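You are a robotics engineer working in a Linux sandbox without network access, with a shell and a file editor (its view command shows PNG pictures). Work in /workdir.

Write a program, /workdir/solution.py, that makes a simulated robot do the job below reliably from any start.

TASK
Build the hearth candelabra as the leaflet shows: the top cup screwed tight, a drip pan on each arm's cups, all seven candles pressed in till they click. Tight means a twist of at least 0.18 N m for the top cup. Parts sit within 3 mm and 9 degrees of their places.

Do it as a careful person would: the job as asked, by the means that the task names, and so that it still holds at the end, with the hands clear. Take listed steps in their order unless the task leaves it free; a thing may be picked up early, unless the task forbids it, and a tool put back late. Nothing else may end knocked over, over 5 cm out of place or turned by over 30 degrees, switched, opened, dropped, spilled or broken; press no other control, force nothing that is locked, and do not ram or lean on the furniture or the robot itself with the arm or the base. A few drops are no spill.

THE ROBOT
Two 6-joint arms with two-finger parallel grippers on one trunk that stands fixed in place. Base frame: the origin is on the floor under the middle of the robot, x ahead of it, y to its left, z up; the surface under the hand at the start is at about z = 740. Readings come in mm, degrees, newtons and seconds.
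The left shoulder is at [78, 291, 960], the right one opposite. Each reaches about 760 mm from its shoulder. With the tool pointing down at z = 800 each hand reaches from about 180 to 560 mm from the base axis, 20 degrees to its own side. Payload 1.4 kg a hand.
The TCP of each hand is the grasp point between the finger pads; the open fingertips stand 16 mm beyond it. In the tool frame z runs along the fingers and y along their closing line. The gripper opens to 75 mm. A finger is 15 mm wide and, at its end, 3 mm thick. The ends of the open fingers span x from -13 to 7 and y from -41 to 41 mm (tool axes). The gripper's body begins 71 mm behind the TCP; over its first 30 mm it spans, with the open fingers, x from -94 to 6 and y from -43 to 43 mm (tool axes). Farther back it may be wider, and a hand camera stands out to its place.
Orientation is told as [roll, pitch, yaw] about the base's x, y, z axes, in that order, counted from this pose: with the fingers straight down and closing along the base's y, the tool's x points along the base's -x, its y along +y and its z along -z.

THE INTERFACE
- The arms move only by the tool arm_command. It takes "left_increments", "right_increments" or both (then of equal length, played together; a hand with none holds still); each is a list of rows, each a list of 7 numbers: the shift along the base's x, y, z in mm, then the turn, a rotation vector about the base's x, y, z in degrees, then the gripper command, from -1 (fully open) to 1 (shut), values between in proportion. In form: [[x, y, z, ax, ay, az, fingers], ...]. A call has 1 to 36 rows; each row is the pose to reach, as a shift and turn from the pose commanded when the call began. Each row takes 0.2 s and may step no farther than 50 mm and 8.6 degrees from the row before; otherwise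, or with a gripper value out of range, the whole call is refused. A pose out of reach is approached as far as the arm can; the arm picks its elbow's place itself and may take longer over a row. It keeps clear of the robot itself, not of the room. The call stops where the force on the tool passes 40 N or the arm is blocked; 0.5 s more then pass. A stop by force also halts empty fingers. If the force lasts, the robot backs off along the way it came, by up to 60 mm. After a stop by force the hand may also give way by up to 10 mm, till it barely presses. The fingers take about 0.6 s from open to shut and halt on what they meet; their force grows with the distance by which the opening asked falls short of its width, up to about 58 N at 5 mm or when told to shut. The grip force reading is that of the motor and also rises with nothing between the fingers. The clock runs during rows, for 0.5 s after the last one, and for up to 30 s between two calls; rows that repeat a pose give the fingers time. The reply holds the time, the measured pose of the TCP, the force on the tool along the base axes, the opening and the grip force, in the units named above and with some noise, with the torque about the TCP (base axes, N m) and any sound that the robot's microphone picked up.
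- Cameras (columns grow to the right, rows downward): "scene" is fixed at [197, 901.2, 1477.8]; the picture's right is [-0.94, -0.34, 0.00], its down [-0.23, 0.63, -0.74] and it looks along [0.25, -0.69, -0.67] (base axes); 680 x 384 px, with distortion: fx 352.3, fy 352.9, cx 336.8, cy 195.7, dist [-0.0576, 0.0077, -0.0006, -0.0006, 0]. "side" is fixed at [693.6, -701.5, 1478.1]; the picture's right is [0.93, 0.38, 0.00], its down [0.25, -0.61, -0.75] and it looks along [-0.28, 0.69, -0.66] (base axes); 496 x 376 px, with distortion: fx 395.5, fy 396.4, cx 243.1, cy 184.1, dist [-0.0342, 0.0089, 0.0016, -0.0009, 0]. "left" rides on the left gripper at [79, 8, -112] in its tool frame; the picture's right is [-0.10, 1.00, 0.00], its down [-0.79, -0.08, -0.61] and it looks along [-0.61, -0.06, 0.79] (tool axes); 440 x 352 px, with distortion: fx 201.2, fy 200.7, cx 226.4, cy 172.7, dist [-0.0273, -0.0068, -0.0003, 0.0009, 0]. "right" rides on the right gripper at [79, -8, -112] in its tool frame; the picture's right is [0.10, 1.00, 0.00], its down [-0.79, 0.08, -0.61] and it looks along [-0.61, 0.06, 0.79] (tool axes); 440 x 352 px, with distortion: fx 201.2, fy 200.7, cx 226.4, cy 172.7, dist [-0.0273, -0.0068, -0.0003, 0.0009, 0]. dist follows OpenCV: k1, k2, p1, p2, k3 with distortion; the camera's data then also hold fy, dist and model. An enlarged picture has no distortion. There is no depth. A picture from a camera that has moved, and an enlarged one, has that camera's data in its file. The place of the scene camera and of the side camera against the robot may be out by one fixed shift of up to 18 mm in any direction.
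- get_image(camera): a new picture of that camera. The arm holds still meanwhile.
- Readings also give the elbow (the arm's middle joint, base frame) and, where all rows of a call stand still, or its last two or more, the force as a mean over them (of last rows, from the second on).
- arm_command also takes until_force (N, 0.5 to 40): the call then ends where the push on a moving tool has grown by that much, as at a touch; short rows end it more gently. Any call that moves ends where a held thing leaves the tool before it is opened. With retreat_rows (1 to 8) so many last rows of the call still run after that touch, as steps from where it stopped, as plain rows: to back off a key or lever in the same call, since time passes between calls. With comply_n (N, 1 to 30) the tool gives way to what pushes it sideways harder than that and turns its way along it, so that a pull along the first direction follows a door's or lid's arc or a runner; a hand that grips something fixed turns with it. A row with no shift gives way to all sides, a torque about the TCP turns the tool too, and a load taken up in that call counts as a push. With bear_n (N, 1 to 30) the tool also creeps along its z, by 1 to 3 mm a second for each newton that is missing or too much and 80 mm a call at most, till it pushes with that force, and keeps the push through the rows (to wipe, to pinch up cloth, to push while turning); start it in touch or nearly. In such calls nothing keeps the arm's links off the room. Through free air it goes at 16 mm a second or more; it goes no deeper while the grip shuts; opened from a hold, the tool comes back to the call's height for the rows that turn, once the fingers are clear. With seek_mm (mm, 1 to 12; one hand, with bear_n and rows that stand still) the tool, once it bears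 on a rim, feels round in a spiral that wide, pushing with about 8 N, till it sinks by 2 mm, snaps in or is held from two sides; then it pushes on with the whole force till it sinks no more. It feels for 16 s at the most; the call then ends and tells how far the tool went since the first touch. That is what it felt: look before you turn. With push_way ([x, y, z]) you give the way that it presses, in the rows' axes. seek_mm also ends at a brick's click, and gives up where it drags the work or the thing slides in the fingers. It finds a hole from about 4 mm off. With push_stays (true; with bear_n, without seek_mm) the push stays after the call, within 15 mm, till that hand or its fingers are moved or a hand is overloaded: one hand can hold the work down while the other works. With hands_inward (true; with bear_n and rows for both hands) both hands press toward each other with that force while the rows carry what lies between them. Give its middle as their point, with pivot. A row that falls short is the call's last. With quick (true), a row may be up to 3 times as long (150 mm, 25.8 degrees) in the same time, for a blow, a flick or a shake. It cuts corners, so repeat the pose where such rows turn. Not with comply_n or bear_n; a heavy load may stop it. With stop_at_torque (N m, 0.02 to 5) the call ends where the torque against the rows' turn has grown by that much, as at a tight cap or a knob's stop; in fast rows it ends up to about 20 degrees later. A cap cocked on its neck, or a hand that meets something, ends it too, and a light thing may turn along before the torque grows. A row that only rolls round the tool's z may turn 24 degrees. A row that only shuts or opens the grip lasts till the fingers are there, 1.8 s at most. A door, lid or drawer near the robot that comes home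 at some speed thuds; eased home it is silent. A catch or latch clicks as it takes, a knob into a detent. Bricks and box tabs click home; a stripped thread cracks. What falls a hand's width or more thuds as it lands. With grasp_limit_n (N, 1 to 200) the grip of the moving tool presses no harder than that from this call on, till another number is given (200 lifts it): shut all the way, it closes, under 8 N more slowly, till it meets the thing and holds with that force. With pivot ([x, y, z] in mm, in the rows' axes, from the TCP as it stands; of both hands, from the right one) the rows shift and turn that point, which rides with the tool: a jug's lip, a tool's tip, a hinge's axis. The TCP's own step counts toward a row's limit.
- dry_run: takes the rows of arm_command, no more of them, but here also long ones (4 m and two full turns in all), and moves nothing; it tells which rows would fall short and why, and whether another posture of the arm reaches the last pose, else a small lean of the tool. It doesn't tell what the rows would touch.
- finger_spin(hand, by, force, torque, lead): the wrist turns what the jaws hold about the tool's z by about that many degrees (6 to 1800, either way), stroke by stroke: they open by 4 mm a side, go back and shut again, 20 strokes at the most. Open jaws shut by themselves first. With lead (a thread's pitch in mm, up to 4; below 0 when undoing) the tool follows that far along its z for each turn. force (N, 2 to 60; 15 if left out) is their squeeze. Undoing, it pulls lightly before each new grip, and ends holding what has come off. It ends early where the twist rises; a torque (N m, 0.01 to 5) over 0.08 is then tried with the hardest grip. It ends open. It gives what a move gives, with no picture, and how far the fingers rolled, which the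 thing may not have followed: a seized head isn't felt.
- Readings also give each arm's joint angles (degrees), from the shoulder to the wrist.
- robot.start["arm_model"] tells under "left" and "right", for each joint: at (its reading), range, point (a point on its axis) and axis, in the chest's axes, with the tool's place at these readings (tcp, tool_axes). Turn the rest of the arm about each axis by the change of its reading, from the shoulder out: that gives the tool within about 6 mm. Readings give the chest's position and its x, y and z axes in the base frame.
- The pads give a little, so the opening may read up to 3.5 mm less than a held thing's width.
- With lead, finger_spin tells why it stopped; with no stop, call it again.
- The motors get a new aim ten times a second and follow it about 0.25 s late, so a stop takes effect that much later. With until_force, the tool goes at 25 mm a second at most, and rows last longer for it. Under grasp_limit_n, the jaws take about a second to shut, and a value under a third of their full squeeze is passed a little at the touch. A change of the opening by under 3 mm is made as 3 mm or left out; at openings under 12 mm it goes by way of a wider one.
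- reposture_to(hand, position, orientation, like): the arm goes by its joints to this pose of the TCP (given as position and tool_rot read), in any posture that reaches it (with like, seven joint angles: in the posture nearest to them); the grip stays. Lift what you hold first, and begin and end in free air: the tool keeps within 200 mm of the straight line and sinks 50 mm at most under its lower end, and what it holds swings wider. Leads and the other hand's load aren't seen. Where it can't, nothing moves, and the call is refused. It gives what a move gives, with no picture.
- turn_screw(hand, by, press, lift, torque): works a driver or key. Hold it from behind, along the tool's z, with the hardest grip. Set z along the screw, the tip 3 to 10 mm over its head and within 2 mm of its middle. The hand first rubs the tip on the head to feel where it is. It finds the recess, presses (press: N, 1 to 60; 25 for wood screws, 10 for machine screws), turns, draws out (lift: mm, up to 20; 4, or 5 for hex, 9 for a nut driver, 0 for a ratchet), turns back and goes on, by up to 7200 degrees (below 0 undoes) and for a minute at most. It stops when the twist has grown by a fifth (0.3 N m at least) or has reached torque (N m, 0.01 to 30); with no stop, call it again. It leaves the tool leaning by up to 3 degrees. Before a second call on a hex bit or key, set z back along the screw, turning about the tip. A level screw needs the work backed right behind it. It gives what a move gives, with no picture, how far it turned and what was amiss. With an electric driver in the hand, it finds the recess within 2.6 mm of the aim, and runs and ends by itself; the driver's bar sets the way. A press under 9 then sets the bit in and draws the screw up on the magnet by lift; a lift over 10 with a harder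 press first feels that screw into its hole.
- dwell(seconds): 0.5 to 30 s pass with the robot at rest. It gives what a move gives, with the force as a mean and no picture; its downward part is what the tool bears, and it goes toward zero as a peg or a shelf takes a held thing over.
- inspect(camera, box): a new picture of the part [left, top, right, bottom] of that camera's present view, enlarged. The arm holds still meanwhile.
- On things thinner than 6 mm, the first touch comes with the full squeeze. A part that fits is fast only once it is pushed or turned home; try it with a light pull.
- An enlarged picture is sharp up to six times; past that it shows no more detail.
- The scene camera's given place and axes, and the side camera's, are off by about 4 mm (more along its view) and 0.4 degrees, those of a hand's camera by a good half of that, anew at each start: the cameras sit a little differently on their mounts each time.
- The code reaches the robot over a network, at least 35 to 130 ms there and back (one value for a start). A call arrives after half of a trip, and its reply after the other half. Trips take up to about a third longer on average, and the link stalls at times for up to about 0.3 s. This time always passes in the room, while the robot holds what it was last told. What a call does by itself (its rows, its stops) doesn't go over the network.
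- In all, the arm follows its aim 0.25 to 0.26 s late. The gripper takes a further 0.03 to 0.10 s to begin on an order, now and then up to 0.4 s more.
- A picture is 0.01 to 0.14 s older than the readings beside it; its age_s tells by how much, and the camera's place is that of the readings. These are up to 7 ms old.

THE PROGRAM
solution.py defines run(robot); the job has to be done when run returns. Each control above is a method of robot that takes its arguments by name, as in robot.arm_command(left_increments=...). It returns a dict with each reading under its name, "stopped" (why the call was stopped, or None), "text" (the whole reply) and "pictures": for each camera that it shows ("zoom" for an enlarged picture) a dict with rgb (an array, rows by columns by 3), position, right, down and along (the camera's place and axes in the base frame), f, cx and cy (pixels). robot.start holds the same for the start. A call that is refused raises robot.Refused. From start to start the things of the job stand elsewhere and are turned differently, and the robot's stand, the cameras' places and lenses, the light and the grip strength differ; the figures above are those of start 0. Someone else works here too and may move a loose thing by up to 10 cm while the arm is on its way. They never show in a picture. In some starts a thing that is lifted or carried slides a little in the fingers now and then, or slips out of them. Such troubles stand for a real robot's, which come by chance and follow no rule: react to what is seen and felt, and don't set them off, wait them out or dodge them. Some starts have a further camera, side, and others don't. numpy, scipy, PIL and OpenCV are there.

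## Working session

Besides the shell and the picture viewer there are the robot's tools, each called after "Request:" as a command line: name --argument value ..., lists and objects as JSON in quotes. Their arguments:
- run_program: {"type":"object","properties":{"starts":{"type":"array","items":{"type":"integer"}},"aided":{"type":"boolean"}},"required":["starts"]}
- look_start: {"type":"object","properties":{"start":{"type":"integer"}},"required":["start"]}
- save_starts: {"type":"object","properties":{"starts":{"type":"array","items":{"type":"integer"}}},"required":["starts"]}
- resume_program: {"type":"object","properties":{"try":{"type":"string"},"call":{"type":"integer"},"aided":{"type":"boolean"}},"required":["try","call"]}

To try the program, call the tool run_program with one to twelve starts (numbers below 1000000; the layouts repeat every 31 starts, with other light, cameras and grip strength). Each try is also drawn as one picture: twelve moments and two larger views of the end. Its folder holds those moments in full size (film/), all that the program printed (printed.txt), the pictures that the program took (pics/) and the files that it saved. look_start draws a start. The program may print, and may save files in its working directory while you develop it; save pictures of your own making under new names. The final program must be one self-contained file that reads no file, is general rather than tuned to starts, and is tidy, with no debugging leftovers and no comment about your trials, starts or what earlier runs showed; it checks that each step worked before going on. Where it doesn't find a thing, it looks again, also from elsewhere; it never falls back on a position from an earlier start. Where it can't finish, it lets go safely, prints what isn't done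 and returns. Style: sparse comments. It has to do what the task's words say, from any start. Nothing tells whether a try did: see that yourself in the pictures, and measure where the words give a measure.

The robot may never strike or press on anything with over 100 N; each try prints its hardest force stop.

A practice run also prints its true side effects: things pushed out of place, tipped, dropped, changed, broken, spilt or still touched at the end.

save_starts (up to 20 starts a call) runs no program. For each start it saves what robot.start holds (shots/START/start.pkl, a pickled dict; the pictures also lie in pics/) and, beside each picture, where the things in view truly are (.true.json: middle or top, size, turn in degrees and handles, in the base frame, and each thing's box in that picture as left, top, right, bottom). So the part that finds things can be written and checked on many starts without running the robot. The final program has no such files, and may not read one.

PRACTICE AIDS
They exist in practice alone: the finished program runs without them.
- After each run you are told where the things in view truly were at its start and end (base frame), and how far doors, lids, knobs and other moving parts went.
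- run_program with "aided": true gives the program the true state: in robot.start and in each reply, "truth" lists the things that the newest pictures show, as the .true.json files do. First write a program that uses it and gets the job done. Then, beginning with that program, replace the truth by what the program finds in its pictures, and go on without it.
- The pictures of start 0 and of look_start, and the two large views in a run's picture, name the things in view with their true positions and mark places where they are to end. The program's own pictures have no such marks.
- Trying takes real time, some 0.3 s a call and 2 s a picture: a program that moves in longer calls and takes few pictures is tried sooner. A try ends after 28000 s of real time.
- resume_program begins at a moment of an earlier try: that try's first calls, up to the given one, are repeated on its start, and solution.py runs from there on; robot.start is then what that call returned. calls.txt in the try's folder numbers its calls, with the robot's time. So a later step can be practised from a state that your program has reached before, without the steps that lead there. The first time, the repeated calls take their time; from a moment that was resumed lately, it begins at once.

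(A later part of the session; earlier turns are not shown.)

```bash
cd /workdir && cat src/k_stage.py src/c_vision.py
```

```text
# ---------------------------------------------------------------- the leaflet's design

Seat = collections.namedtuple("Seat", "name kind holder x z yaw mouth tolerance")


def leaflet():
    """The seats in the order of the steps. A part's underside meets its holder at the height `mouth`."""
    seats, z = [], ROSETTE_TOP
    for n, arm in enumerate(ARMS):
        seats += [Seat(f"sleeve {n + 1}", SLEEVE, FOOT, 0, z, 0, ROD_TOP, 2.0),
                  Seat(arm.name, arm, FOOT, 0, z + SLEEVE_HEIGHT, 60 * n, ROD_TOP, 1.2)]
        z += SLEEVE_HEIGHT + HUB_HEIGHT
    ends = [(arm, end * ARM_SPANS[arm.name]) for arm in ARMS for end in (-1, 1)]
    return [*seats, Seat("top cup", CUP, FOOT, 0, z, 0, ROD_TOP, 0.6),
            *(Seat(f"drip pan on the {arm.name}", PAN, arm, x, FLANGE_TOP, 0, SOCKET_TOP, 0.8) for arm, x in ends),
            *(Seat(f"candle on the {arm.name}", CANDLE, arm, x, SOCKET_FLOOR, 0, SOCKET_TOP, 1.2) for arm, x in ends),
            Seat("candle in the top cup", CANDLE, CUP, 0, CUP_FLOOR, 0, CUP_TOP, 1.2)]


SEATS = leaflet()


def place_of(seat):
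    return pose((seat.x, 0, seat.z)) @ spun(seat.yaw)


def ghosts_at(site):
    """The finished candelabra with its foot at a pose."""
    frames, ghosts = {FOOT: site}, [Thing(FOOT, site)]
    for seat in SEATS:
        frames[seat.kind] = frames[seat.holder] @ place_of(seat)
        ghosts.append(Thing(seat.kind, frames[seat.kind]))
    return ghosts


# ---------------------------------------------------------------- making room on the table

@contextlib.contextmanager
def supposing(thing, T):
    before = thing.T, thing.parent
    thing.T, thing.parent = T, None
    try:
        yield
    finally:
        thing.T, thing.parent = before


def shadow(*things):
    """Points that fill what the things cover when seen from above."""
    return np.concatenate([apply(t.pose, t.kind.middle + k * (t.kind.skin[::3] - t.kind.middle))[:, :2]
                           for t in things for k in (1, 0.6, 0.25)])


def gap_between(things, others):
    return cKDTree(shadow(*others)).query(shadow(*things))[0].min()


def spans(points):
    """How far points lie from the left and from the right shoulder's axis."""
    return np.array([np.linalg.norm(points[..., :2] - shoulder(side)[:2], axis=-1) for side in SIDE])


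def table_target(kind, T, tipped=False):
    """A part that is being stood up may be let go while it still leans a little."""
    tilts = vec(0, -8, 8, -16, 16) if tipped else vec(0)
    places = T @ kind.spins @ pose((0, 0, 0), about("y", tilts))[:, None]
    places = raised(places, TABLE - apply(places, kind.skin)[..., 2].min(-1))
    return Target(None, places, T[2, 3] + 30, np.abs(tilts)[:, None] / 8)


def stops_for(bench, thing, ghosts, tilt):
    """Free places on the table, as poses and targets, the handiest first."""
    kind = thing.kind
    taken = cKDTree(shadow(*(t for t in [*bench.things, *ghosts] if t is not thing)))
    spots = np.array([(x, y, TABLE) for x in range(240, 521, 20) for y in range(-600, 601, 20)], float)
    room, reach = taken.query(spots[:, :2])[0] - min(kind.radius, 45), spans(spots)
    costs = (np.abs(reach - 340).min(0) + 0.15 * np.linalg.norm(spots - thing.middle, axis=1)
             + 2 * np.maximum(70 - room, 0))
    chosen = []
    for k in np.argsort(costs):
        if room[k] < 20 or any(np.linalg.norm(spots[k] - c) < 55 for c in chosen) or not bench.on_table(spots[k], 45):
            continue
        chosen.append(spots[k])
        out = bearing(spots[k] - shoulder(list(SIDE)[reach[:, k].argmin()]))
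        for yaw in (0, 180, 40, -40, 140, -140, 90, -90) if tilt == 90 else (0,) if kind.round else (0, 30, -30, 60, -60, 90):
            T = resting(kind, pose(spots[k], about("z", out + yaw) @ about("y", tilt)) @ pose(-kind.middle))
            points = shadow(Thing(kind, T))
            if taken.query(points)[0].min() > 20 and bench.on_table(points, 15):
                yield T, table_target(kind, T, tipped=tilt == 0 and not thing.upright)
        if len(chosen) == 16:
            return


def next_stop(bench, thing, is_good, ghosts):
    """The first of at most two stops on the table that bring a thing to a good place; None if there is none."""
    last = []
    for T, stop in stops_for(bench, thing, ghosts, 0):
        with supposing(thing, T):
            if not is_good():
                continue
        if bench.plan(thing, stop, slack=np.inf):
            return stop
        last.append(stop)
        if len(last) == 8:
            break
    for T, stop in stops_for(bench, thing, ghosts, 90 if not thing.upright else 0) if last else ():
        if bench.plan(thing, stop, slack=np.inf):
            with supposing(thing, T):
                if any(bench.plan(thing, second, slack=np.inf) for second in last[:3]):
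                    return stop
    return None


def loose_parts(bench):
    return [t for t in bench.things if t.parent is None and t.kind not in (FOOT, RACK)]


def stays_handy(bench, thing, ghosts):
    """Whether a thing can still be taken with room to spare when the candelabra has been built so far."""
    ghosts = [g for g in ghosts if g.kind is not CANDLE and (g.kind is not PAN or thing.kind is PAN)]
    others = [t for t in loose_parts(bench) + bench.of(FOOT) if t is not thing]
    free, hemmed = bench.plan(thing, None, (), others), bench.plan(thing, None, ghosts, others)
    return gap_between([thing], ghosts) > 12 and (not free or bool(hemmed) and hemmed.merit > min(free.merit - 0.6, -1.2))


def make_room(bench, ghosts):
    """Moves the parts away that the candelabra would hem in, as far as they can be moved now."""
    for _ in range(12):
        stops = ((thing, next_stop(bench, thing, functools.partial(stays_handy, bench, thing, ghosts), ghosts))
                 for thing in loose_parts(bench) if not stays_handy(bench, thing, ghosts))
        thing, stop = next(((thing, stop) for thing, stop in stops if stop), (None, None))
        if stop is None:
            return
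        move(bench, thing, stop)


def clear_way(bench, thing, ghosts):
    """Moves one of the loose things that keep both hands from a part; False if that doesn't help."""
    in_way = [t for t in bench.things if t is not thing and t.seat is None and t.kind not in (FOOT, RACK)
              and gap_between([t], [thing]) < 250]
    best = bench.plan(thing, without=in_way)

    def opens(without):
        plan = bench.plan(thing, without=without)
        return plan is not None and plan.merit > best.merit - 0.8

    if best is None:
        return False
    for t in sorted(in_way, key=lambda t: -gap_between([t], [thing])):
        if opens([other for other in in_way if other is not t]):
            in_way.remove(t)
    for t in in_way:
        rest = [other for other in in_way if other is not t]
        stop = next_stop(bench, t, lambda: opens(rest) and stays_handy(bench, t, ghosts), ghosts)
        if stop:
            move(bench, t, stop)
            return True
    return False


# ---------------------------------------------------------------- a site for the foot

SCREWING_REACH = 400.0


def strain(hand, points):
    """What the least lean costs with which a hand gets at each of some points."""
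    leans = np.arange(0, 76, 5)
    T = tool_pose(points[..., None, :], bearing(points - shoulder(hand.side))[..., None], leans)
    return np.where(joint_margin(hand.joints(T)) > 8, (leans / 30) ** 2, 9).min(-1)


def site_cost(bench, site, others):
    """How ill a pose of the foot suits both arms and the things on the table; `others` maps them to their shadows."""
    star, rack = ghosts_at(site), bench.of(RACK)[0]
    candles = np.array([g.T[:3, 3] for g in star if g.kind is CANDLE])
    reach = spans(site[:3, 3])
    threading = reach[sum(spans(t.middle) for t in others if t.kind in ARMS).argmin()]
    cost = (max(reach.min() - 380, 0) / 20) ** 2 + (max(threading - 400, 0) / 20) ** 2
    cost += (np.maximum(260 - candles[:, 0], 0) ** 2).sum() / 35 ** 2
    strains = np.array([strain(hand, np.r_[[rack.middle], candles] + 105 * UP) for hand in bench.hands])
    direct, handed = np.maximum(strains[:, :1], strains[:, 1:]).min(0), strains[:, 1:].min(0) + 3
    cost += 0.4 * np.minimum(direct, handed).sum()
    outline = shadow(*(g for g in star if g.kind is not CANDLE))[::5]
    for thing, points in others.items():
        gap = points.query(outline)[0].min()
        if thing is rack:
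            cost += (max(90 - gap, 0) / 25) ** 2 + 100 * (gap < 15)
        else:
            cost += np.clip((40 - gap) / 25, 0, 1) * (1.5 if thing.kind in ARMS else 0.5)
    return cost


def sites(bench):
    """Poses for the foot within good reach of both arms, the best first."""
    foot = bench.of(FOOT)[0]
    others = {t: cKDTree(shadow(t)) for t in loose_parts(bench) + bench.of(RACK)}
    spots = [p for p in itertools.product(range(290, 431, 15), range(-120, 181, 20), [TABLE]) if bench.on_table(p, 73)]
    options = [(1.0, pose(p) @ spun(yaw)) for p in spots for yaw in range(0, 180, 15)]
    options += [(0.0, foot.pose @ spun(yaw)) for yaw in (0, 60, 120)]
    options = [(cost + site_cost(bench, T, others), T) for cost, T in options
               if spans(T[:3, 3]).min() < SCREWING_REACH]
    say("SITES", [(round(float(c), 1), T[:2, 3], round(bearing(T[:3, 0]))) for c, T in sorted(options, key=lambda option: option[0])[:3]])
    return [T for _, T in sorted(options, key=lambda option: option[0])]


def place_foot(bench):
    """Clears a site and puts the foot there, with its x axis along the long arm to come."""
    foot = bench.of(FOOT)[0]
    for site in sites(bench)[:40]:
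        ghosts, target = ghosts_at(site), table_target(FOOT, site)
        in_way = [t for t in loose_parts(bench) if gap_between([t], ghosts[:1]) < 15]
        stays = apart(site, foot.pose) < 0.1
        if not stays and not (bench.plan(foot, target, without=in_way, slack=np.inf)
                              and all(bench.plan(t, slack=np.inf) for t in in_way)):
            continue
        make_room(bench, ghosts)
        if not stays:
            if any(gap_between([t], ghosts[:1]) < 10 for t in loose_parts(bench)):
                continue
            move(bench, foot, target)
        foot.T = foot.T @ spun(60 * round(wrap(bearing(site[:3, 0]) - bearing(foot.pose[:3, 0])) / 60))
        foot.home = True
        make_room(bench, ghosts_at(foot.pose))
        return
    raise Trouble("there is no place for the foot")
# ---------------------------------------------------------------- pictures and model fitting

class Picture:
    """An undistorted picture with the camera pose `T` (x right, y down, z along the view)."""

    def __init__(self, data):
        self.f, self.centre = float(data["f"]), vec(data["cx"], data["cy"])
        self.rgb = np.asarray(data["rgb"])
        self.size = vec(self.rgb.shape[1], self.rgb.shape[0])
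        if data.get("dist") is not None:
            K = np.array([[self.f, 0, self.centre[0]], [0, data.get("fy", self.f), self.centre[1]], [0, 0, 1]])
            square = np.array([[self.f, 0, self.centre[0]], [0, self.f, self.centre[1]], [0, 0, 1]])
            self.rgb = cv2.undistort(self.rgb, K, np.array(data["dist"], float), None, square)
        u, _, vt = np.linalg.svd(np.array([data["right"], data["down"], data["along"]], float).T)
        self.T = pose(data["position"], u @ vt)
        self.image = self.rgb.astype(np.float32)
        self.smooth = cv2.GaussianBlur(self.image, (0, 0), 0.8)
        self.level = cv2.GaussianBlur(self.image.mean(2), (0, 0), 4) + 25

    @property
    def eye(self):
        return self.T[:3, 3]

    def project(self, points):
        p = (np.asarray(points) - self.eye) @ self.T[:3, :3]
        return self.centre + self.f * p[..., :2] / np.maximum(p[..., 2:], 1.0)

    def ray(self, pixel):
        p = (np.asarray(pixel, float) - self.centre) / self.f
        return np.concatenate([p, np.ones_like(p[..., :1])], -1) @ self.T[:3, :3].T

    def on_level(self, pixel, z):
        d = self.ray(pixel)
        return self.eye + d * (z - self.eye[2]) / np.minimum(d[..., 2:], -1e-3)

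    def sees(self, points, margin=3.0):
        uv = self.project(points)
        ahead = (np.asarray(points) - self.eye) @ self.T[:3, 2] > 10
        return ahead & ((uv > margin) & (uv < self.size - 1 - margin)).all(-1)

    def scale(self, point):
        """Pixels per millimetre at a point."""
        return self.f / max((point - self.eye) @ self.T[:3, 2], 20.0)


def sample(image, uv):
    uv = uv.astype(np.float32)
    return cv2.remap(image, uv[..., 0], uv[..., 1], cv2.INTER_LINEAR, borderMode=cv2.BORDER_REPLICATE)


def visible_edges(pic, solids, T, blockers=(), spacing=5.0):
    """Edge points and tangents, in the part's own frame, that the picture can show."""
    eye = apply(inv(T), pic.eye)
    centre = apply(T, np.mean([sum(s.bounds()) / 2 for s in solids], 0))
    step = spacing / pic.scale(centre)
    E = np.concatenate([e for s in solids for e in s.edges(eye, step)])
    E = E[pic.sees(apply(T, E[:, :3]))]
    E = E[~hidden(E[:, :3], eye, solids)]
    for other, where in blockers:
        E = E[~hidden(apply(T, E[:, :3]), pic.eye, other, where)]
    return E


def in_picture(pic, E, T):
    P = apply(T, E[:, :3])
    uv = pic.project(P)
    t = pic.project(P + 0.05 * E[:, 3:] @ T[:3, :3].T) - uv
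    t /= np.linalg.norm(t, axis=1, keepdims=True) + 1e-12
    return P, uv, t[:, ::-1] * [1, -1]


def edge_offsets(pic, uv, normal, reach):
    """For each point, how far along its normal the nearest clear edge lies, and how clear it is."""
    s = np.arange(-math.ceil(reach) - 2, math.ceil(reach) + 2.1, 0.5)
    line = uv[:, None] + s[None, :, None] * normal[:, None]
    along = (normal[:, ::-1] * [1, -1])[:, None]
    profile = sum(sample(pic.smooth, line + k * along) for k in (-2, 0, 2)) / 3
    slope = np.linalg.norm(profile[:, 2:] - profile[:, :-2], axis=2) / sample(pic.level, uv[:, None])
    s = s[1:-1]
    peak = (slope[:, 1:-1] >= slope[:, :-2]) & (slope[:, 1:-1] > slope[:, 2:]) & (np.abs(s[1:-1]) <= reach)
    merit = peak * slope[:, 1:-1] / (slope[:, 1:-1] + 0.08) * np.exp(-(s[1:-1] / reach) ** 2)
    i, k = np.arange(len(uv)), merit.argmax(1) + 1
    a, b, c = slope[i, k - 1], slope[i, k], slope[i, k + 1]
    offset = s[k] + 0.25 * np.clip((c - a) / np.maximum(2 * b - a - c, 1e-9), -1, 1)
    return offset, (merit.max(1) > 0) * b * b / (b * b + 0.05 ** 2)


class Fit:
    """A fitted pose; `support` is the share of the expected edges that the picture shows."""

    def __init__(self, T, support=0.0, count=0, information=np.zeros((6, 6))):
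        self.T, self.support, self.count, self.information = T, support, count, information


def displaced(T, pivot, twist):
    """The pose shifted, and turned about its own point `pivot`."""
    at = apply(T, pivot)
    return pose(at + twist[:3], turn(twist[3:])) @ pose(-at) @ T


def twist_to(T, pivot, other):
    return np.r_[apply(other, pivot) - apply(T, pivot), rotvec_of(other[:3, :3] @ T[:3, :3].T)]


def refine(pic, solids, T, pivot, prior, stiffness, blockers=(), reaches=(8, 6, 4, 3, 2, 2, 1.5)):
    """Moves a pose till the model's edges lie on the picture's, while a spring draws it to the prior."""
    for n, reach in enumerate(reaches):
        if n in (0, 3):
            E = visible_edges(pic, solids, T, blockers)
            if len(E) < 20:
                return Fit(T)
        P, uv, normal = in_picture(pic, E, T)
        offset, clear = edge_offsets(pic, uv, normal, reach)
        depth = (P - pic.eye) @ pic.T[:3, 2]
        pull = np.c_[normal * pic.f, -(normal * (uv - pic.centre)).sum(1)] / depth[:, None] @ pic.T[:3, :3].T
        J = np.c_[pull, np.radians(np.cross(P - apply(T, pivot), pull))]
        back, step = twist_to(T, pivot, prior), np.zeros(6)
        for width in (reach, reach * 0.6, reach * 0.4):
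            weight = clear / (1 + ((offset - J @ step) / width) ** 2) ** 2 / (reach * reach)
            information = J.T @ (J * weight[:, None])
            step = np.linalg.solve(information + stiffness, J.T @ (weight * offset) + stiffness @ back)
        T = displaced(T, pivot, step)
    return Fit(T, float((clear * (np.abs(offset - J @ step) < 1.0)).sum() / max(len(E), 60)), len(E), information)


def edge_field(pic, shrink):
    """Edge direction (as a doubled angle) weighted by how clear the edge is."""
    image = cv2.resize(pic.image, None, fx=1 / shrink, fy=1 / shrink, interpolation=cv2.INTER_AREA)
    level = cv2.resize(pic.level, image.shape[1::-1], interpolation=cv2.INTER_AREA)[..., None]
    gx, gy = (cv2.Sobel(image, cv2.CV_32F, *d, ksize=3) / (8 * level) for d in ((1, 0), (0, 1)))
    field = np.dstack([(gx * gx - gy * gy).sum(2), 2 * (gx * gy).sum(2)])
    return cv2.GaussianBlur(field / (np.linalg.norm(field, axis=2, keepdims=True) + 0.05 ** 2), (0, 0), 0.7)


def search(pic, solids, guesses, reach, blockers=(), shrink=2):
    """Slides each guessed pose up to `reach` mm across the view; gives (score, pose), the best first."""
    field = edge_field(pic, shrink)
    found = []
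    for T in guesses:
        E = visible_edges(pic, solids, T, blockers, 2.5 * shrink)
        if len(E) < 12:
            continue
        P, uv, n = in_picture(pic, E, T)
        middle = P.mean(0)
        span = int(min(reach * pic.scale(middle) / shrink, 150)) + 1
        at = np.round((uv + 0.5) / shrink - 0.5).astype(int)
        low, high = at.min(0), at.max(0) + 1
        template = np.zeros((high[1] - low[1], high[0] - low[0], 2), np.float32)
        np.add.at(template, (at[:, 1] - low[1], at[:, 0] - low[0]), np.c_[n[:, 0] ** 2 - n[:, 1] ** 2, 2 * n.prod(1)])
        padded = np.pad(field, ((span + 2, span + 2), (span + 2, span + 2), (0, 0)))
        window = padded[low[1] + 2:high[1] + 2 * span + 2, low[0] + 2:high[0] + 2 * span + 2]
        _, score, _, where = cv2.minMaxLoc(cv2.matchTemplate(window, template, cv2.TM_CCORR))
        new = unit(pic.ray(pic.project(middle) + (vec(*where) - span) * shrink))
        moved = pic.eye + new * np.linalg.norm(middle - pic.eye) - middle
        found.append((score / (len(E) + 10), shifted(T, moved)))
    return sorted(found, key=lambda item: -item[0])


def deviation(spread):
    return math.sqrt(spread.diagonal()[:3].max())


def locate(pic, solids, T, pivot, spread, blockers=(), is_round=False, reach=np.inf):
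    """The best fit of a model that is expected at pose T; `spread` is the covariance of that at the pivot."""
    axis = np.r_[0, 0, 0, T[:3, 2]] * is_round
    flat = np.eye(6) - np.outer(axis, axis)
    spread = flat @ spread @ flat + np.diag(vec(0.5, 0.5, 0.5, 0.2, 0.2, 0.2) ** 2)
    view = unit(apply(T, pivot) - pic.eye)
    errors = 1.2 * np.random.default_rng(0).multivariate_normal(np.zeros(6), spread, 12)
    guesses = [displaced(T, pivot, np.r_[view * (view @ e[:3]), e[3:]]) for e in [np.zeros(6), *errors, *-errors]]
    found = search(pic, solids, guesses, min(reach, 3.5 * deviation(spread)), blockers, 3)
    stiffness = np.linalg.inv(4 * spread)
    fits = [refine(pic, solids, start, pivot, T, stiffness, blockers) for _, start in found[:3]]
    return max(fits, key=lambda fit: fit.support, default=Fit(T))


# ---------------------------------------------------------------- colours and outlines

def tints(pic):
    red, green, blue = np.moveaxis(np.log(pic.smooth + 6), 2, 0)
    return np.dstack([green - red, green - blue, green])


def colour_masks(pic, table_tint):
    """Sorts the pixels by their tint against the table's."""
    a, b, light = np.moveaxis(tints(pic) - table_tint, 2, 0)
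    brass = (b > 0.28) & (b > -0.9 * a) & (light > -1.5)
    wood = (a < -0.3) & ~brass & (light > -1)
    return {"table": (np.abs(a) < 0.09) & (np.abs(b) < 0.12) & (light > -1), "brass": brass, "wood": wood,
            "pale": (a < -0.09) & ~brass & ~wood & (light > -0.5)}


def morph(mask, how, pixels):
    kernel = cv2.getStructuringElement(cv2.MORPH_ELLIPSE, (2 * int(pixels) + 1,) * 2)
    return cv2.morphologyEx(mask.astype(np.uint8), how, kernel) > 0


def filled(pic, outlines):
    mask = np.zeros(pic.rgb.shape[:2], np.uint8)
    for outline in outlines:
        cv2.fillConvexPoly(mask, cv2.convexHull(np.round(outline).astype(np.int32)), 1)
    return mask > 0


def cover(pic, items):
    """The pixels that are covered by some (solids, pose) pairs."""
    pieces = (apply(T, hull) for solids, T in items for solid in solids for hull in solid.hulls())
    return filled(pic, (pic.project(P) for P in pieces if ((P - pic.eye) @ pic.T[:3, 2] > 5).any()))


def blobs(mask):
    """The pixels of each patch of a mask, the largest first."""
    count, labels = cv2.connectedComponents(morph(mask, cv2.MORPH_OPEN, 1).astype(np.uint8))
    return sorted((np.argwhere(labels == k)[:, ::-1] for k in range(1, count)), key=len, reverse=True)


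def share(mask, pixels):
    return mask[pixels[:, 1], pixels[:, 0]].mean()
```

```bash
cd /workdir && cat src/a_geom.py exp/dev_base.py tmp/sub.py build.sh && ls tmp runs | head -120
```

```text
import collections
import contextlib
import functools
import itertools
import math

import cv2
import numpy as np
from scipy.sparse.csgraph import dijkstra
from scipy.spatial import ConvexHull, cKDTree
from scipy.spatial.transform import Rotation

UP = np.array([0.0, 0.0, 1.0])
TOOL_DOWN = np.diag([-1.0, 1.0, -1.0])
SIDE = {"left": 1.0, "right": -1.0}


def vec(*values):
    return np.array(values, float)


def unit(v):
    return v / (np.linalg.norm(v) + 1e-12)


def wrap(angle, period=360.0):
    return (angle + period / 2) % period - period / 2


def turn(rotvec):
    """Rotation matrix of a rotation vector in degrees."""
    return cv2.Rodrigues(np.radians(np.asarray(rotvec, float)))[0]


def rotvec_of(R):
    return np.degrees(Rotation.from_matrix(R).as_rotvec())


def about(axis, angle):
    """Rotation matrices about one axis, for an angle or an array of them."""
    k = "xyz".index(axis)
    i, j = (k + 1) % 3, (k + 2) % 3
    R = np.zeros(np.shape(angle) + (3, 3))
    R[..., i, i] = R[..., j, j] = np.cos(np.radians(angle))
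    R[..., j, i] = np.sin(np.radians(angle))
    R[..., i, j], R[..., k, k] = -R[..., j, i], 1
    return R


def heading(angle):
    return vec(math.cos(math.radians(angle)), math.sin(math.radians(angle)), 0)


def bearing(v):
    return np.degrees(np.arctan2(v[..., 1], v[..., 0]))


def align(a, b):
    """The smallest rotation that takes direction a to direction b."""
    axis = np.cross(a, b)
    return turn(unit(axis) * math.degrees(math.atan2(np.linalg.norm(axis), a @ b)))


def pose(p, R=np.eye(3)):
    T = np.zeros(np.broadcast_shapes(np.shape(p)[:-1], R.shape[:-2]) + (4, 4))
    T[..., :3, :3], T[..., :3, 3], T[..., 3, 3] = R, p, 1
    return T


def inv(T):
    return pose(-T[:3, :3].T @ T[:3, 3], T[:3, :3].T)


def apply(T, points):
    if T.ndim == 2:
        return np.asarray(points) @ T[:3, :3].T + T[:3, 3]
    return points @ T[..., :3, :3].swapaxes(-1, -2) + T[..., None, :3, 3]


def shifted(T, by):
    return pose(T[..., :3, 3] + by, T[..., :3, :3])


def raised(T, by):
    return shifted(T, np.asarray(by)[..., None] * UP)


def spun(angle):
    return pose((0, 0, 0), about("z", angle))


def apart(a, b):
    return np.linalg.norm(a[:3, 3] - b[:3, 3])


def tool_pose(p, yaw, lean):
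    """Closing line level; the fingers lean towards the bearing `yaw`, with the camera behind them."""
    return pose(p, about("z", yaw) @ about("y", -lean) @ TOOL_DOWN)


# ---------------------------------------------------------------- arm kinematics

JOINT_RANGE = np.array([[-148, 148], [-88, 118], [26, 175], [-88, 88], [-88, 88], [-118, 118]], float)
UPPER_ARM, FOREARM, FOREARM_RISE = 264.0, math.hypot(245, 60), math.degrees(math.atan2(60, 245))
WRIST_LINK, WRIST_TO_TCP = 74.0, vec(44.0, 0.0, 166.3)


def shoulder(side):
    return vec(60.0, 300.0 * SIDE[side], 960.0)


def links(side, q):
    """Origins and axes of the six joints, and the tool pose."""
    q1, q2, q3, q4, q5, q6 = np.moveaxis(q, -1, 0)
    R1 = about("z", q1)
    p2 = shoulder(side) + 20 * R1[..., 0]
    p3 = p2 + R1 @ about("y", q2) @ vec(0, 0, UPPER_ARM)
    p4 = p3 + R1 @ about("y", q2 + q3 - 90) @ vec(245, 0, 60)
    R4 = R1 @ about("y", q2 + q3 + q4 - 180)
    p5 = p4 - WRIST_LINK * R4[..., 2]
    R5 = R4 @ about("x", q5)
    R = R5 @ about("z", q6) @ TOOL_DOWN
    origins = np.stack([p2 - 20 * R1[..., 0], p2, p3, p4, p5, p5], -2)
    axes = np.stack([R1[..., 2], R1[..., 1], R1[..., 1], R1[..., 1], R4[..., 0], R5[..., 2]], -2)
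    return origins, axes, pose(p5 + R @ WRIST_TO_TCP, R)


def joints_for(side, T):
    """Joint angles that give the tool pose; out of their range where the pose is out of reach."""
    x, y, z = np.moveaxis(T[..., :3, 3] - T[..., :3, :3] @ WRIST_TO_TCP - shoulder(side), -1, 0)
    az = np.arctan2(y, x)
    M = about("z", -np.degrees(az)) @ T[..., :3, :3] @ TOOL_DOWN
    pitch = np.arctan2(M[..., 0, 2], M[..., 2, 2])
    swing = -np.arcsin(np.clip(M[..., 1, 2], -1, 1))
    roll = np.arctan2(M[..., 1, 0], M[..., 1, 1])
    r, z = np.hypot(x, y) - 20 + WRIST_LINK * np.sin(pitch), z + WRIST_LINK * np.cos(pitch)
    d = np.clip(np.hypot(r, z), 40, UPPER_ARM + FOREARM - 0.01)
    q2 = np.arctan2(r, z) - np.arccos((UPPER_ARM ** 2 + d * d - FOREARM ** 2) / (2 * UPPER_ARM * d))
    q3 = np.arccos((d * d - UPPER_ARM ** 2 - FOREARM ** 2) / (2 * UPPER_ARM * FOREARM)) + math.radians(FOREARM_RISE)
    return np.degrees(np.stack([az, q2, q3, pitch + np.pi - q2 - q3, swing, roll], -1))


def joint_margin(q):
    """Degrees left to the nearest joint stop or to the stretched elbow."""
    return np.minimum(q - JOINT_RANGE[:, 0], JOINT_RANGE[:, 1] - q).min(-1)
import pickle, traceback, time, io, os
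import warnings; warnings.simplefilter('ignore')
np.set_printoptions(precision=2, suppress=True, linewidth=170)
class Rec:
    """Logs calls."""
    def __init__(s, robot):
        s.r=robot; s.start=robot.start; s.Refused=robot.Refused; s.calls=[]; s.notes=[]; s.n=0; s.truth=robot.start.get('truth'); s.fits=[]; s.t=robot.start.get('t',0)
    def __getattr__(s, name):
        if name.startswith('__'): raise AttributeError(name)
        def call(**k):
            s.n+=1
            r=getattr(s.r,name)(**k)
            if r.get('truth'): s.truth=r['truth']
            s.t=r.get('t',s.t)
            s.calls.append((s.n,name,k,{a:({c:{x:y for x,y in p.items() if x!='rgb'} for c,p in b.items()} if a=='pictures' and b else b) for a,b in r.items()}))
            if r.get('stopped'): say('STOP',name,r['stopped'])
            snd=[l for l in r.get('text','').split('\n') if 'sound' in l.lower() or 'heard' in l.lower()]
            if snd: say('SOUND',snd)
            return r
        return call
REC=None
def say(*a):
    REC.notes.append(f'[{REC.n} {REC.t:.0f}s] '+' '.join(('%.2f'%x if isinstance(x,float) else str(x)) for x in a))
_locate=locate
def locate(pic,solids,T,pivot,spread,blockers=(),is_round=False,reach=np.inf):
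    f=_locate(pic,solids,T,pivot,spread,blockers,is_round,reach)
    name=next((k.name for k in globals().values() if isinstance(k,Kind) and k.solids is solids),None) or next((k.name+'*'*(k.core.solids is solids) for k in ARMS if k.solids is solids or k.core.solids is solids),'gripper')
    d=twist_to(T,pivot,f.T)
    if reach==np.inf: say('  fit',name,'sup %.2f n %d'%(f.support,f.count),'d',d.round(1),'sd',np.sqrt(spread.diagonal()).round(1))
    REC.fits.append(dict(n=REC.n,name=name,cam=pic.T.copy(),T0=T.copy(),T=f.T.copy(),support=f.support,pivot=pivot,spread=spread,blockers=[(next((k.name for k in KINDS_ALL if k.solids is s),None) or ('g',round(2*abs(s[1].corners[0,1]))),w.copy()) for s,w in blockers]))
    return f
KINDS_ALL=[k for k in list(globals().values()) if isinstance(k,Kind)]+ARMS
_upd=Belief.update
def upd(s,*a,**k):
    ok=_upd(s,*a,**k)
    if not ok: say('  GATED')
    return ok
Belief.update=upd
class Pk(pickle.Pickler):
    def persistent_id(s,o):
        if isinstance(o,Rec): return 'robot'
        if isinstance(o,Kind): return 'kind:'+o.name
        if isinstance(o,Seat): return 'seat:%d'%[x is o for x in SEATS].index(True)
        if isinstance(o,type) and o.__name__ in globals() and globals()[o.__name__] is o and o.__module__==Kind.__module__: return 'class:'+o.__name__
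    def reducer_override(s,o):
        if type(o).__module__==Kind.__module__ and not isinstance(o,type) and hasattr(o,'__dict__') and not callable(o):
            return object.__new__,(type(o),),o.__dict__
        return NotImplemented
class Upk(pickle.Unpickler):
    def persistent_load(s,k):
        if k=='robot': return REC
        if k.startswith('seat:'): return SEATS[int(k[5:])]
        if k.startswith('kind:'): return next(x for x in KINDS_ALL if x.name==k[5:])
        return globals()[k[6:]]
def snap(b,tag=''):
    with open(f'snap_{REC.n}.pkl','wb') as f: Pk(f).dump(b)
    say('SNAP',REC.n,tag)
def unsnap(path):
    b=Upk(open(path,'rb')).load(); REC.n=int(path.split('_')[-1][:-4]); return b
def from_truth(b,start):
    import json,glob
    seen={}
    for f in glob.glob(f'/workdir/shots/{start%31}/pics/*.true.json'):
        for t in json.load(open(f))['things']: seen[(t['name'],tuple(t['centre']))]=t
    K={'candelabra foot':FOOT,'brass sleeve':SLEEVE,'drip pan':PAN,'top cup':CUP,'long iron arm':ARMS[0],'medium iron arm':ARMS[1],'short iron arm':ARMS[2]}
    cs=[]
    for t in seen.values():
        x,y,z=t['centre']; R=about('z',t['yaw'])
        if t['name']=='top cup': R=R@about('y',90); b.add(CUP,pose(vec(x,y,TABLE+15.7)-R[:,2]*20.5,R))
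        elif t['name'] in K: b.add(K[t['name']],pose((x,y,TABLE),R))
        elif t['name']=='dinner candle': cs.append((vec(x,y,TABLE),R))
    p,R=max(cs,key=lambda c:c[0][1]); rack=b.add(RACK,pose(p,R)@pose((78,26,0)))
    e=pickle.load(open('/workdir/tmp/edges.pkl','rb'))[start%31]; b.table_edges=np.array([[-1,0,e[0]+3],[0,-1,e[1]+10],[0,1,-e[2]+10]],float)
    for h in RACK_HOLES[:7]: b.add(CANDLE,rack.T@pose(h),rack,SEATED)
def of(b,kind): return [t for t in b.things if t.kind is kind]
def err(h,T): return twist_to(T,np.zeros(3),h.pose).round(1)
def force(h): return np.array(h.reply[h.side+'_contact_force'])
def truth(name): return [(t['centre'],t['yaw'],t['tilt']) for t in REC.truth if t['name']==name] if isinstance(REC.truth,list) else [(t['centre'],t['yaw'],t['tilt']) for t in REC.truth['things'] if t['name']==name]
job=run
def main(robot): job(robot)
def run(robot):
    global REC
    REC=Rec(robot); t0=time.time()
    try: main(REC)
    except Exception: say(traceback.format_exc()[-900:]); print(REC.notes[-1][-500:])
    finally:
        open('notes.txt','w').write('\n'.join(REC.notes)+'\n'); pickle.dump((REC.calls,REC.fits),open('log.pkl','wb')); print('calls',REC.n,'real',int(time.time()-t0),'cpu',int(time.process_time()))

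def at(b,kind,x,y): return min(of(b,kind),key=lambda t:np.hypot(t.middle[0]-x,t.middle[1]-y))
def shot(robot,name=None,P=None,span=110,cam='side',start=0):
    if P is None: robot.get_image(camera=cam)
    else:
        pic=Picture(pickle.load(open(f'/workdir/shots/{start}/start.pkl','rb'))['pictures'][cam]); u=pic.project(np.array(P,float)); s=span*pic.scale(np.array(P,float))
        robot.inspect(camera=cam,box=[float(v) for v in (u[0]-s,u[1]-s*.75,u[0]+s,u[1]+s*.75)])
    if name: say('TRUTH',name,truth(name))
def traced(cls,*names):
    for name in names:
        def wrap_(f,name=name):
            def g(s,*a,**k):
                r=f(s,*a,**k)
                T=next((x for x in a if isinstance(x,np.ndarray) and x.shape==(4,4)),None); h=s if isinstance(s,Hand) else next((x for x in a if isinstance(x,Hand)),None)
                say('   ',name,h.side[0] if h else '',*([T[:3,3].round(0),'err',err(h,T),'F',force(h).round(0)] if T is not None and h else [x for x in a if isinstance(x,(int,float))]),*(['w',h.width] if name=='fingers' else []))
                return r
            return g
        setattr(cls,name,wrap_(getattr(cls,name)))
traced(Hand,"slide","settle","fingers","resync"); traced(Bench,'travel')
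def sub(f,a,b,n=1):
    s=open(f).read(); assert s.count(a)>=1,(f,a); open(f,'w').write(s.replace(a,b) if n==0 else s.replace(a,b,n))
def cut(f,a,b,new):
    s=open(f).read(); i=s.index(a); j=s.index(b,i+1) if b else len(s); open(f,'w').write(s[:i]+new+s[j:])
#!/bin/bash
# usage: build.sh files...
cd /workdir; python3 - "$@" <<'P'
import sys
open('solution.py','w').write('\n\n'.join(open(f).read().strip('\n')+'\n' for f in sys.argv[1:]))
P
python3 -m py_compile solution.py
runs:
003_start9
004_start0
005_start0
005_start31
006_start0
006_start31
007_start0
008_start0
009_start0
010_start0
011_start0
011_start5
012_start0
013_start0
014_start0
015_start0
016_start0
017_start0
018_start0
019_start0
020_start0
021_start0
022_start0
023_start0
024_start0
025_start39
025_start40
025_start43
025_start48
026_start0
026_start1
026_start2
027_start62
027_start65
027_start67
027_start69
027_start72
027_start73
027_start75
027_start78
027_start79
027_start88
027_start89
027_start90
028_start66
028_start68
028_start69
028_start70
028_start71
028_start72
028_start73
028_start75
028_start76
028_start77
028_start80
028_start90

tmp:
D.pkl
a.png
b.png
c1.py
c2.py
c3.py
cal.py
calls.py
cam.pkl
col.py
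d1.py
dev.py
dims.py
e1.py
e2.py
edges.pkl
edges.py
ev.py
fake.py
fits.py
idn.pkl
idn.py
kin0.py
lay.py
ld.py
look.py
m0.png
m1.png
m2.png
m3.png
models.py
mont.py
pit.py
reh.txt
rehearse.py
sheet.py
slid.py
sol.py
sub.py
t1.py
t2.py
t3.py
t4.py
t5.py
t6.py
t7.py
t8.py
t9.py
tilt.py
tr.py
truth.py
w1.txt
w2.py
why.py
```

```bash
cd /workdir && for r in runs/028_start*; do echo "== $r $(grep -c . $r/notes.txt) lines; $(tail -1 $r/notes.txt | cut -c1-40)"; grep -h "TROUBLE" $r/notes.txt | cut -c1-110 | head -14; done
```

```text
== runs/028_start66 755 lines; [605 1224s]     travel r [ 250. -520.  9
[580 1184s] TROUBLE the drip pan can't be put down as it is held
[589 1202s] TROUBLE something is in the hand's way
[591 1204s] TROUBLE there is no place for the drip pan
[593 1207s] TROUBLE there is no place for the drip pan
[595 1210s] TROUBLE there is no place for the drip pan
[597 1212s] TROUBLE there is no place for the drip pan
[599 1214s] TROUBLE there is no place for the drip pan
[601 1215s] TROUBLE there is no place for the drip pan
== runs/028_start68 915 lines; [709 1374s]     travel r [ 250. -520.  9
[601 1229s] TROUBLE the drip pan isn't where it was
[609 1237s] TROUBLE the drip pan isn't where it was
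[629 1264s] TROUBLE the drip pan isn't where it was
[649 1291s] TROUBLE the drip pan isn't where it was
[668 1318s] TROUBLE the drip pan isn't where it was
[677 1328s] TROUBLE the drip pan isn't where it was
[686 1338s] TROUBLE the drip pan isn't where it was
[705 1365s] TROUBLE the drip pan isn't where it was
== runs/028_start69 1072 lines; [886 1816s]     travel r [ 250. -520.  9
[248 497s] TROUBLE something is in the hand's way
== runs/028_start70 1874 lines; [2066 4041s]     travel r [ 250. -520.  
[137 234s] TROUBLE the foot has moved
[618 1281s] TROUBLE the drip pan on the long arm isn't on the candelabra
[1225 2431s] TROUBLE the drip pan isn't in the fingers
[1448 2865s] TROUBLE no drip pan can be brought to its place
[1536 3032s] TROUBLE no drip pan can be brought to its place
[1624 3200s] TROUBLE no drip pan can be brought to its place
[1712 3368s] TROUBLE no drip pan can be brought to its place
[1800 3534s] TROUBLE no drip pan can be brought to its place
[1888 3701s] TROUBLE no drip pan can be brought to its place
[1976 3868s] TROUBLE no drip pan can be brought to its place
[2064 4035s] TROUBLE no drip pan can be brought to its place
== runs/028_start71 1047 lines; [869 1806s]     travel r [ 250. -520.  9
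== runs/028_start72 1080 lines; [866 1826s]     travel r [ 250. -520.  9
[98 166s] TROUBLE the top cup isn't where it was
[544 1156s] TROUBLE the drip pan slipped out of the fingers
== runs/028_start73 1128 lines; [925 1868s]     travel r [ 250. -520.  9
[247 499s] TROUBLE the medium arm slipped out of the fingers
[351 685s] TROUBLE the short arm doesn't go on
== runs/028_start75 1207 lines; [1015 2136s]     travel r [ 250. -520.  
[713 1510s] TROUBLE the drip pan slipped out of the fingers
== runs/028_start76 1089 lines; [900 1856s]     travel r [ 250. -520.  9
[165 315s] TROUBLE the long arm has moved
== runs/028_start77 1341 lines; [1414 2776s]     travel r [ 250. -520.  
[484 1007s] TROUBLE the drip pan slipped out of the fingers
[584 1215s] TROUBLE the drip pan slipped out of the fingers
[794 1610s] TROUBLE no drip pan can be brought to its place
[883 1776s] TROUBLE no drip pan can be brought to its place
[971 1942s] TROUBLE no drip pan can be brought to its place
[1060 2107s] TROUBLE no drip pan can be brought to its place
[1148 2272s] TROUBLE no drip pan can be brought to its place
[1236 2438s] TROUBLE no drip pan can be brought to its place
[1324 2604s] TROUBLE no drip pan can be brought to its place
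[1412 2770s] TROUBLE no drip pan can be brought to its place
== runs/028_start80 7338 lines; [6339 8302s]     travel r [ 250. -520.  
[252 347s] TROUBLE the top cup isn't where it was
[510 735s] TROUBLE the foot slipped out of the fingers
[1880 2501s] TROUBLE no short arm can be brought to its place
[3460 4687s] TROUBLE the drip pan slipped out of the fingers
[5002 6744s] TROUBLE no candle can be brought to its place
[5195 6948s] TROUBLE no candle can be brought to its place
[5388 7166s] TROUBLE no candle can be brought to its place
[5577 7385s] TROUBLE no candle can be brought to its place
[5770 7606s] TROUBLE no candle can be brought to its place
[5960 7833s] TROUBLE no candle can be brought to its place
[6148 8059s] TROUBLE no candle can be brought to its place
[6337 8289s] TROUBLE no candle can be brought to its place
== runs/028_start90 1186 lines; [1022 2134s]     travel l [250. 520. 990
[264 522s] TROUBLE the long arm doesn't go on
[656 1372s] TROUBLE the drip pan isn't where it was
```

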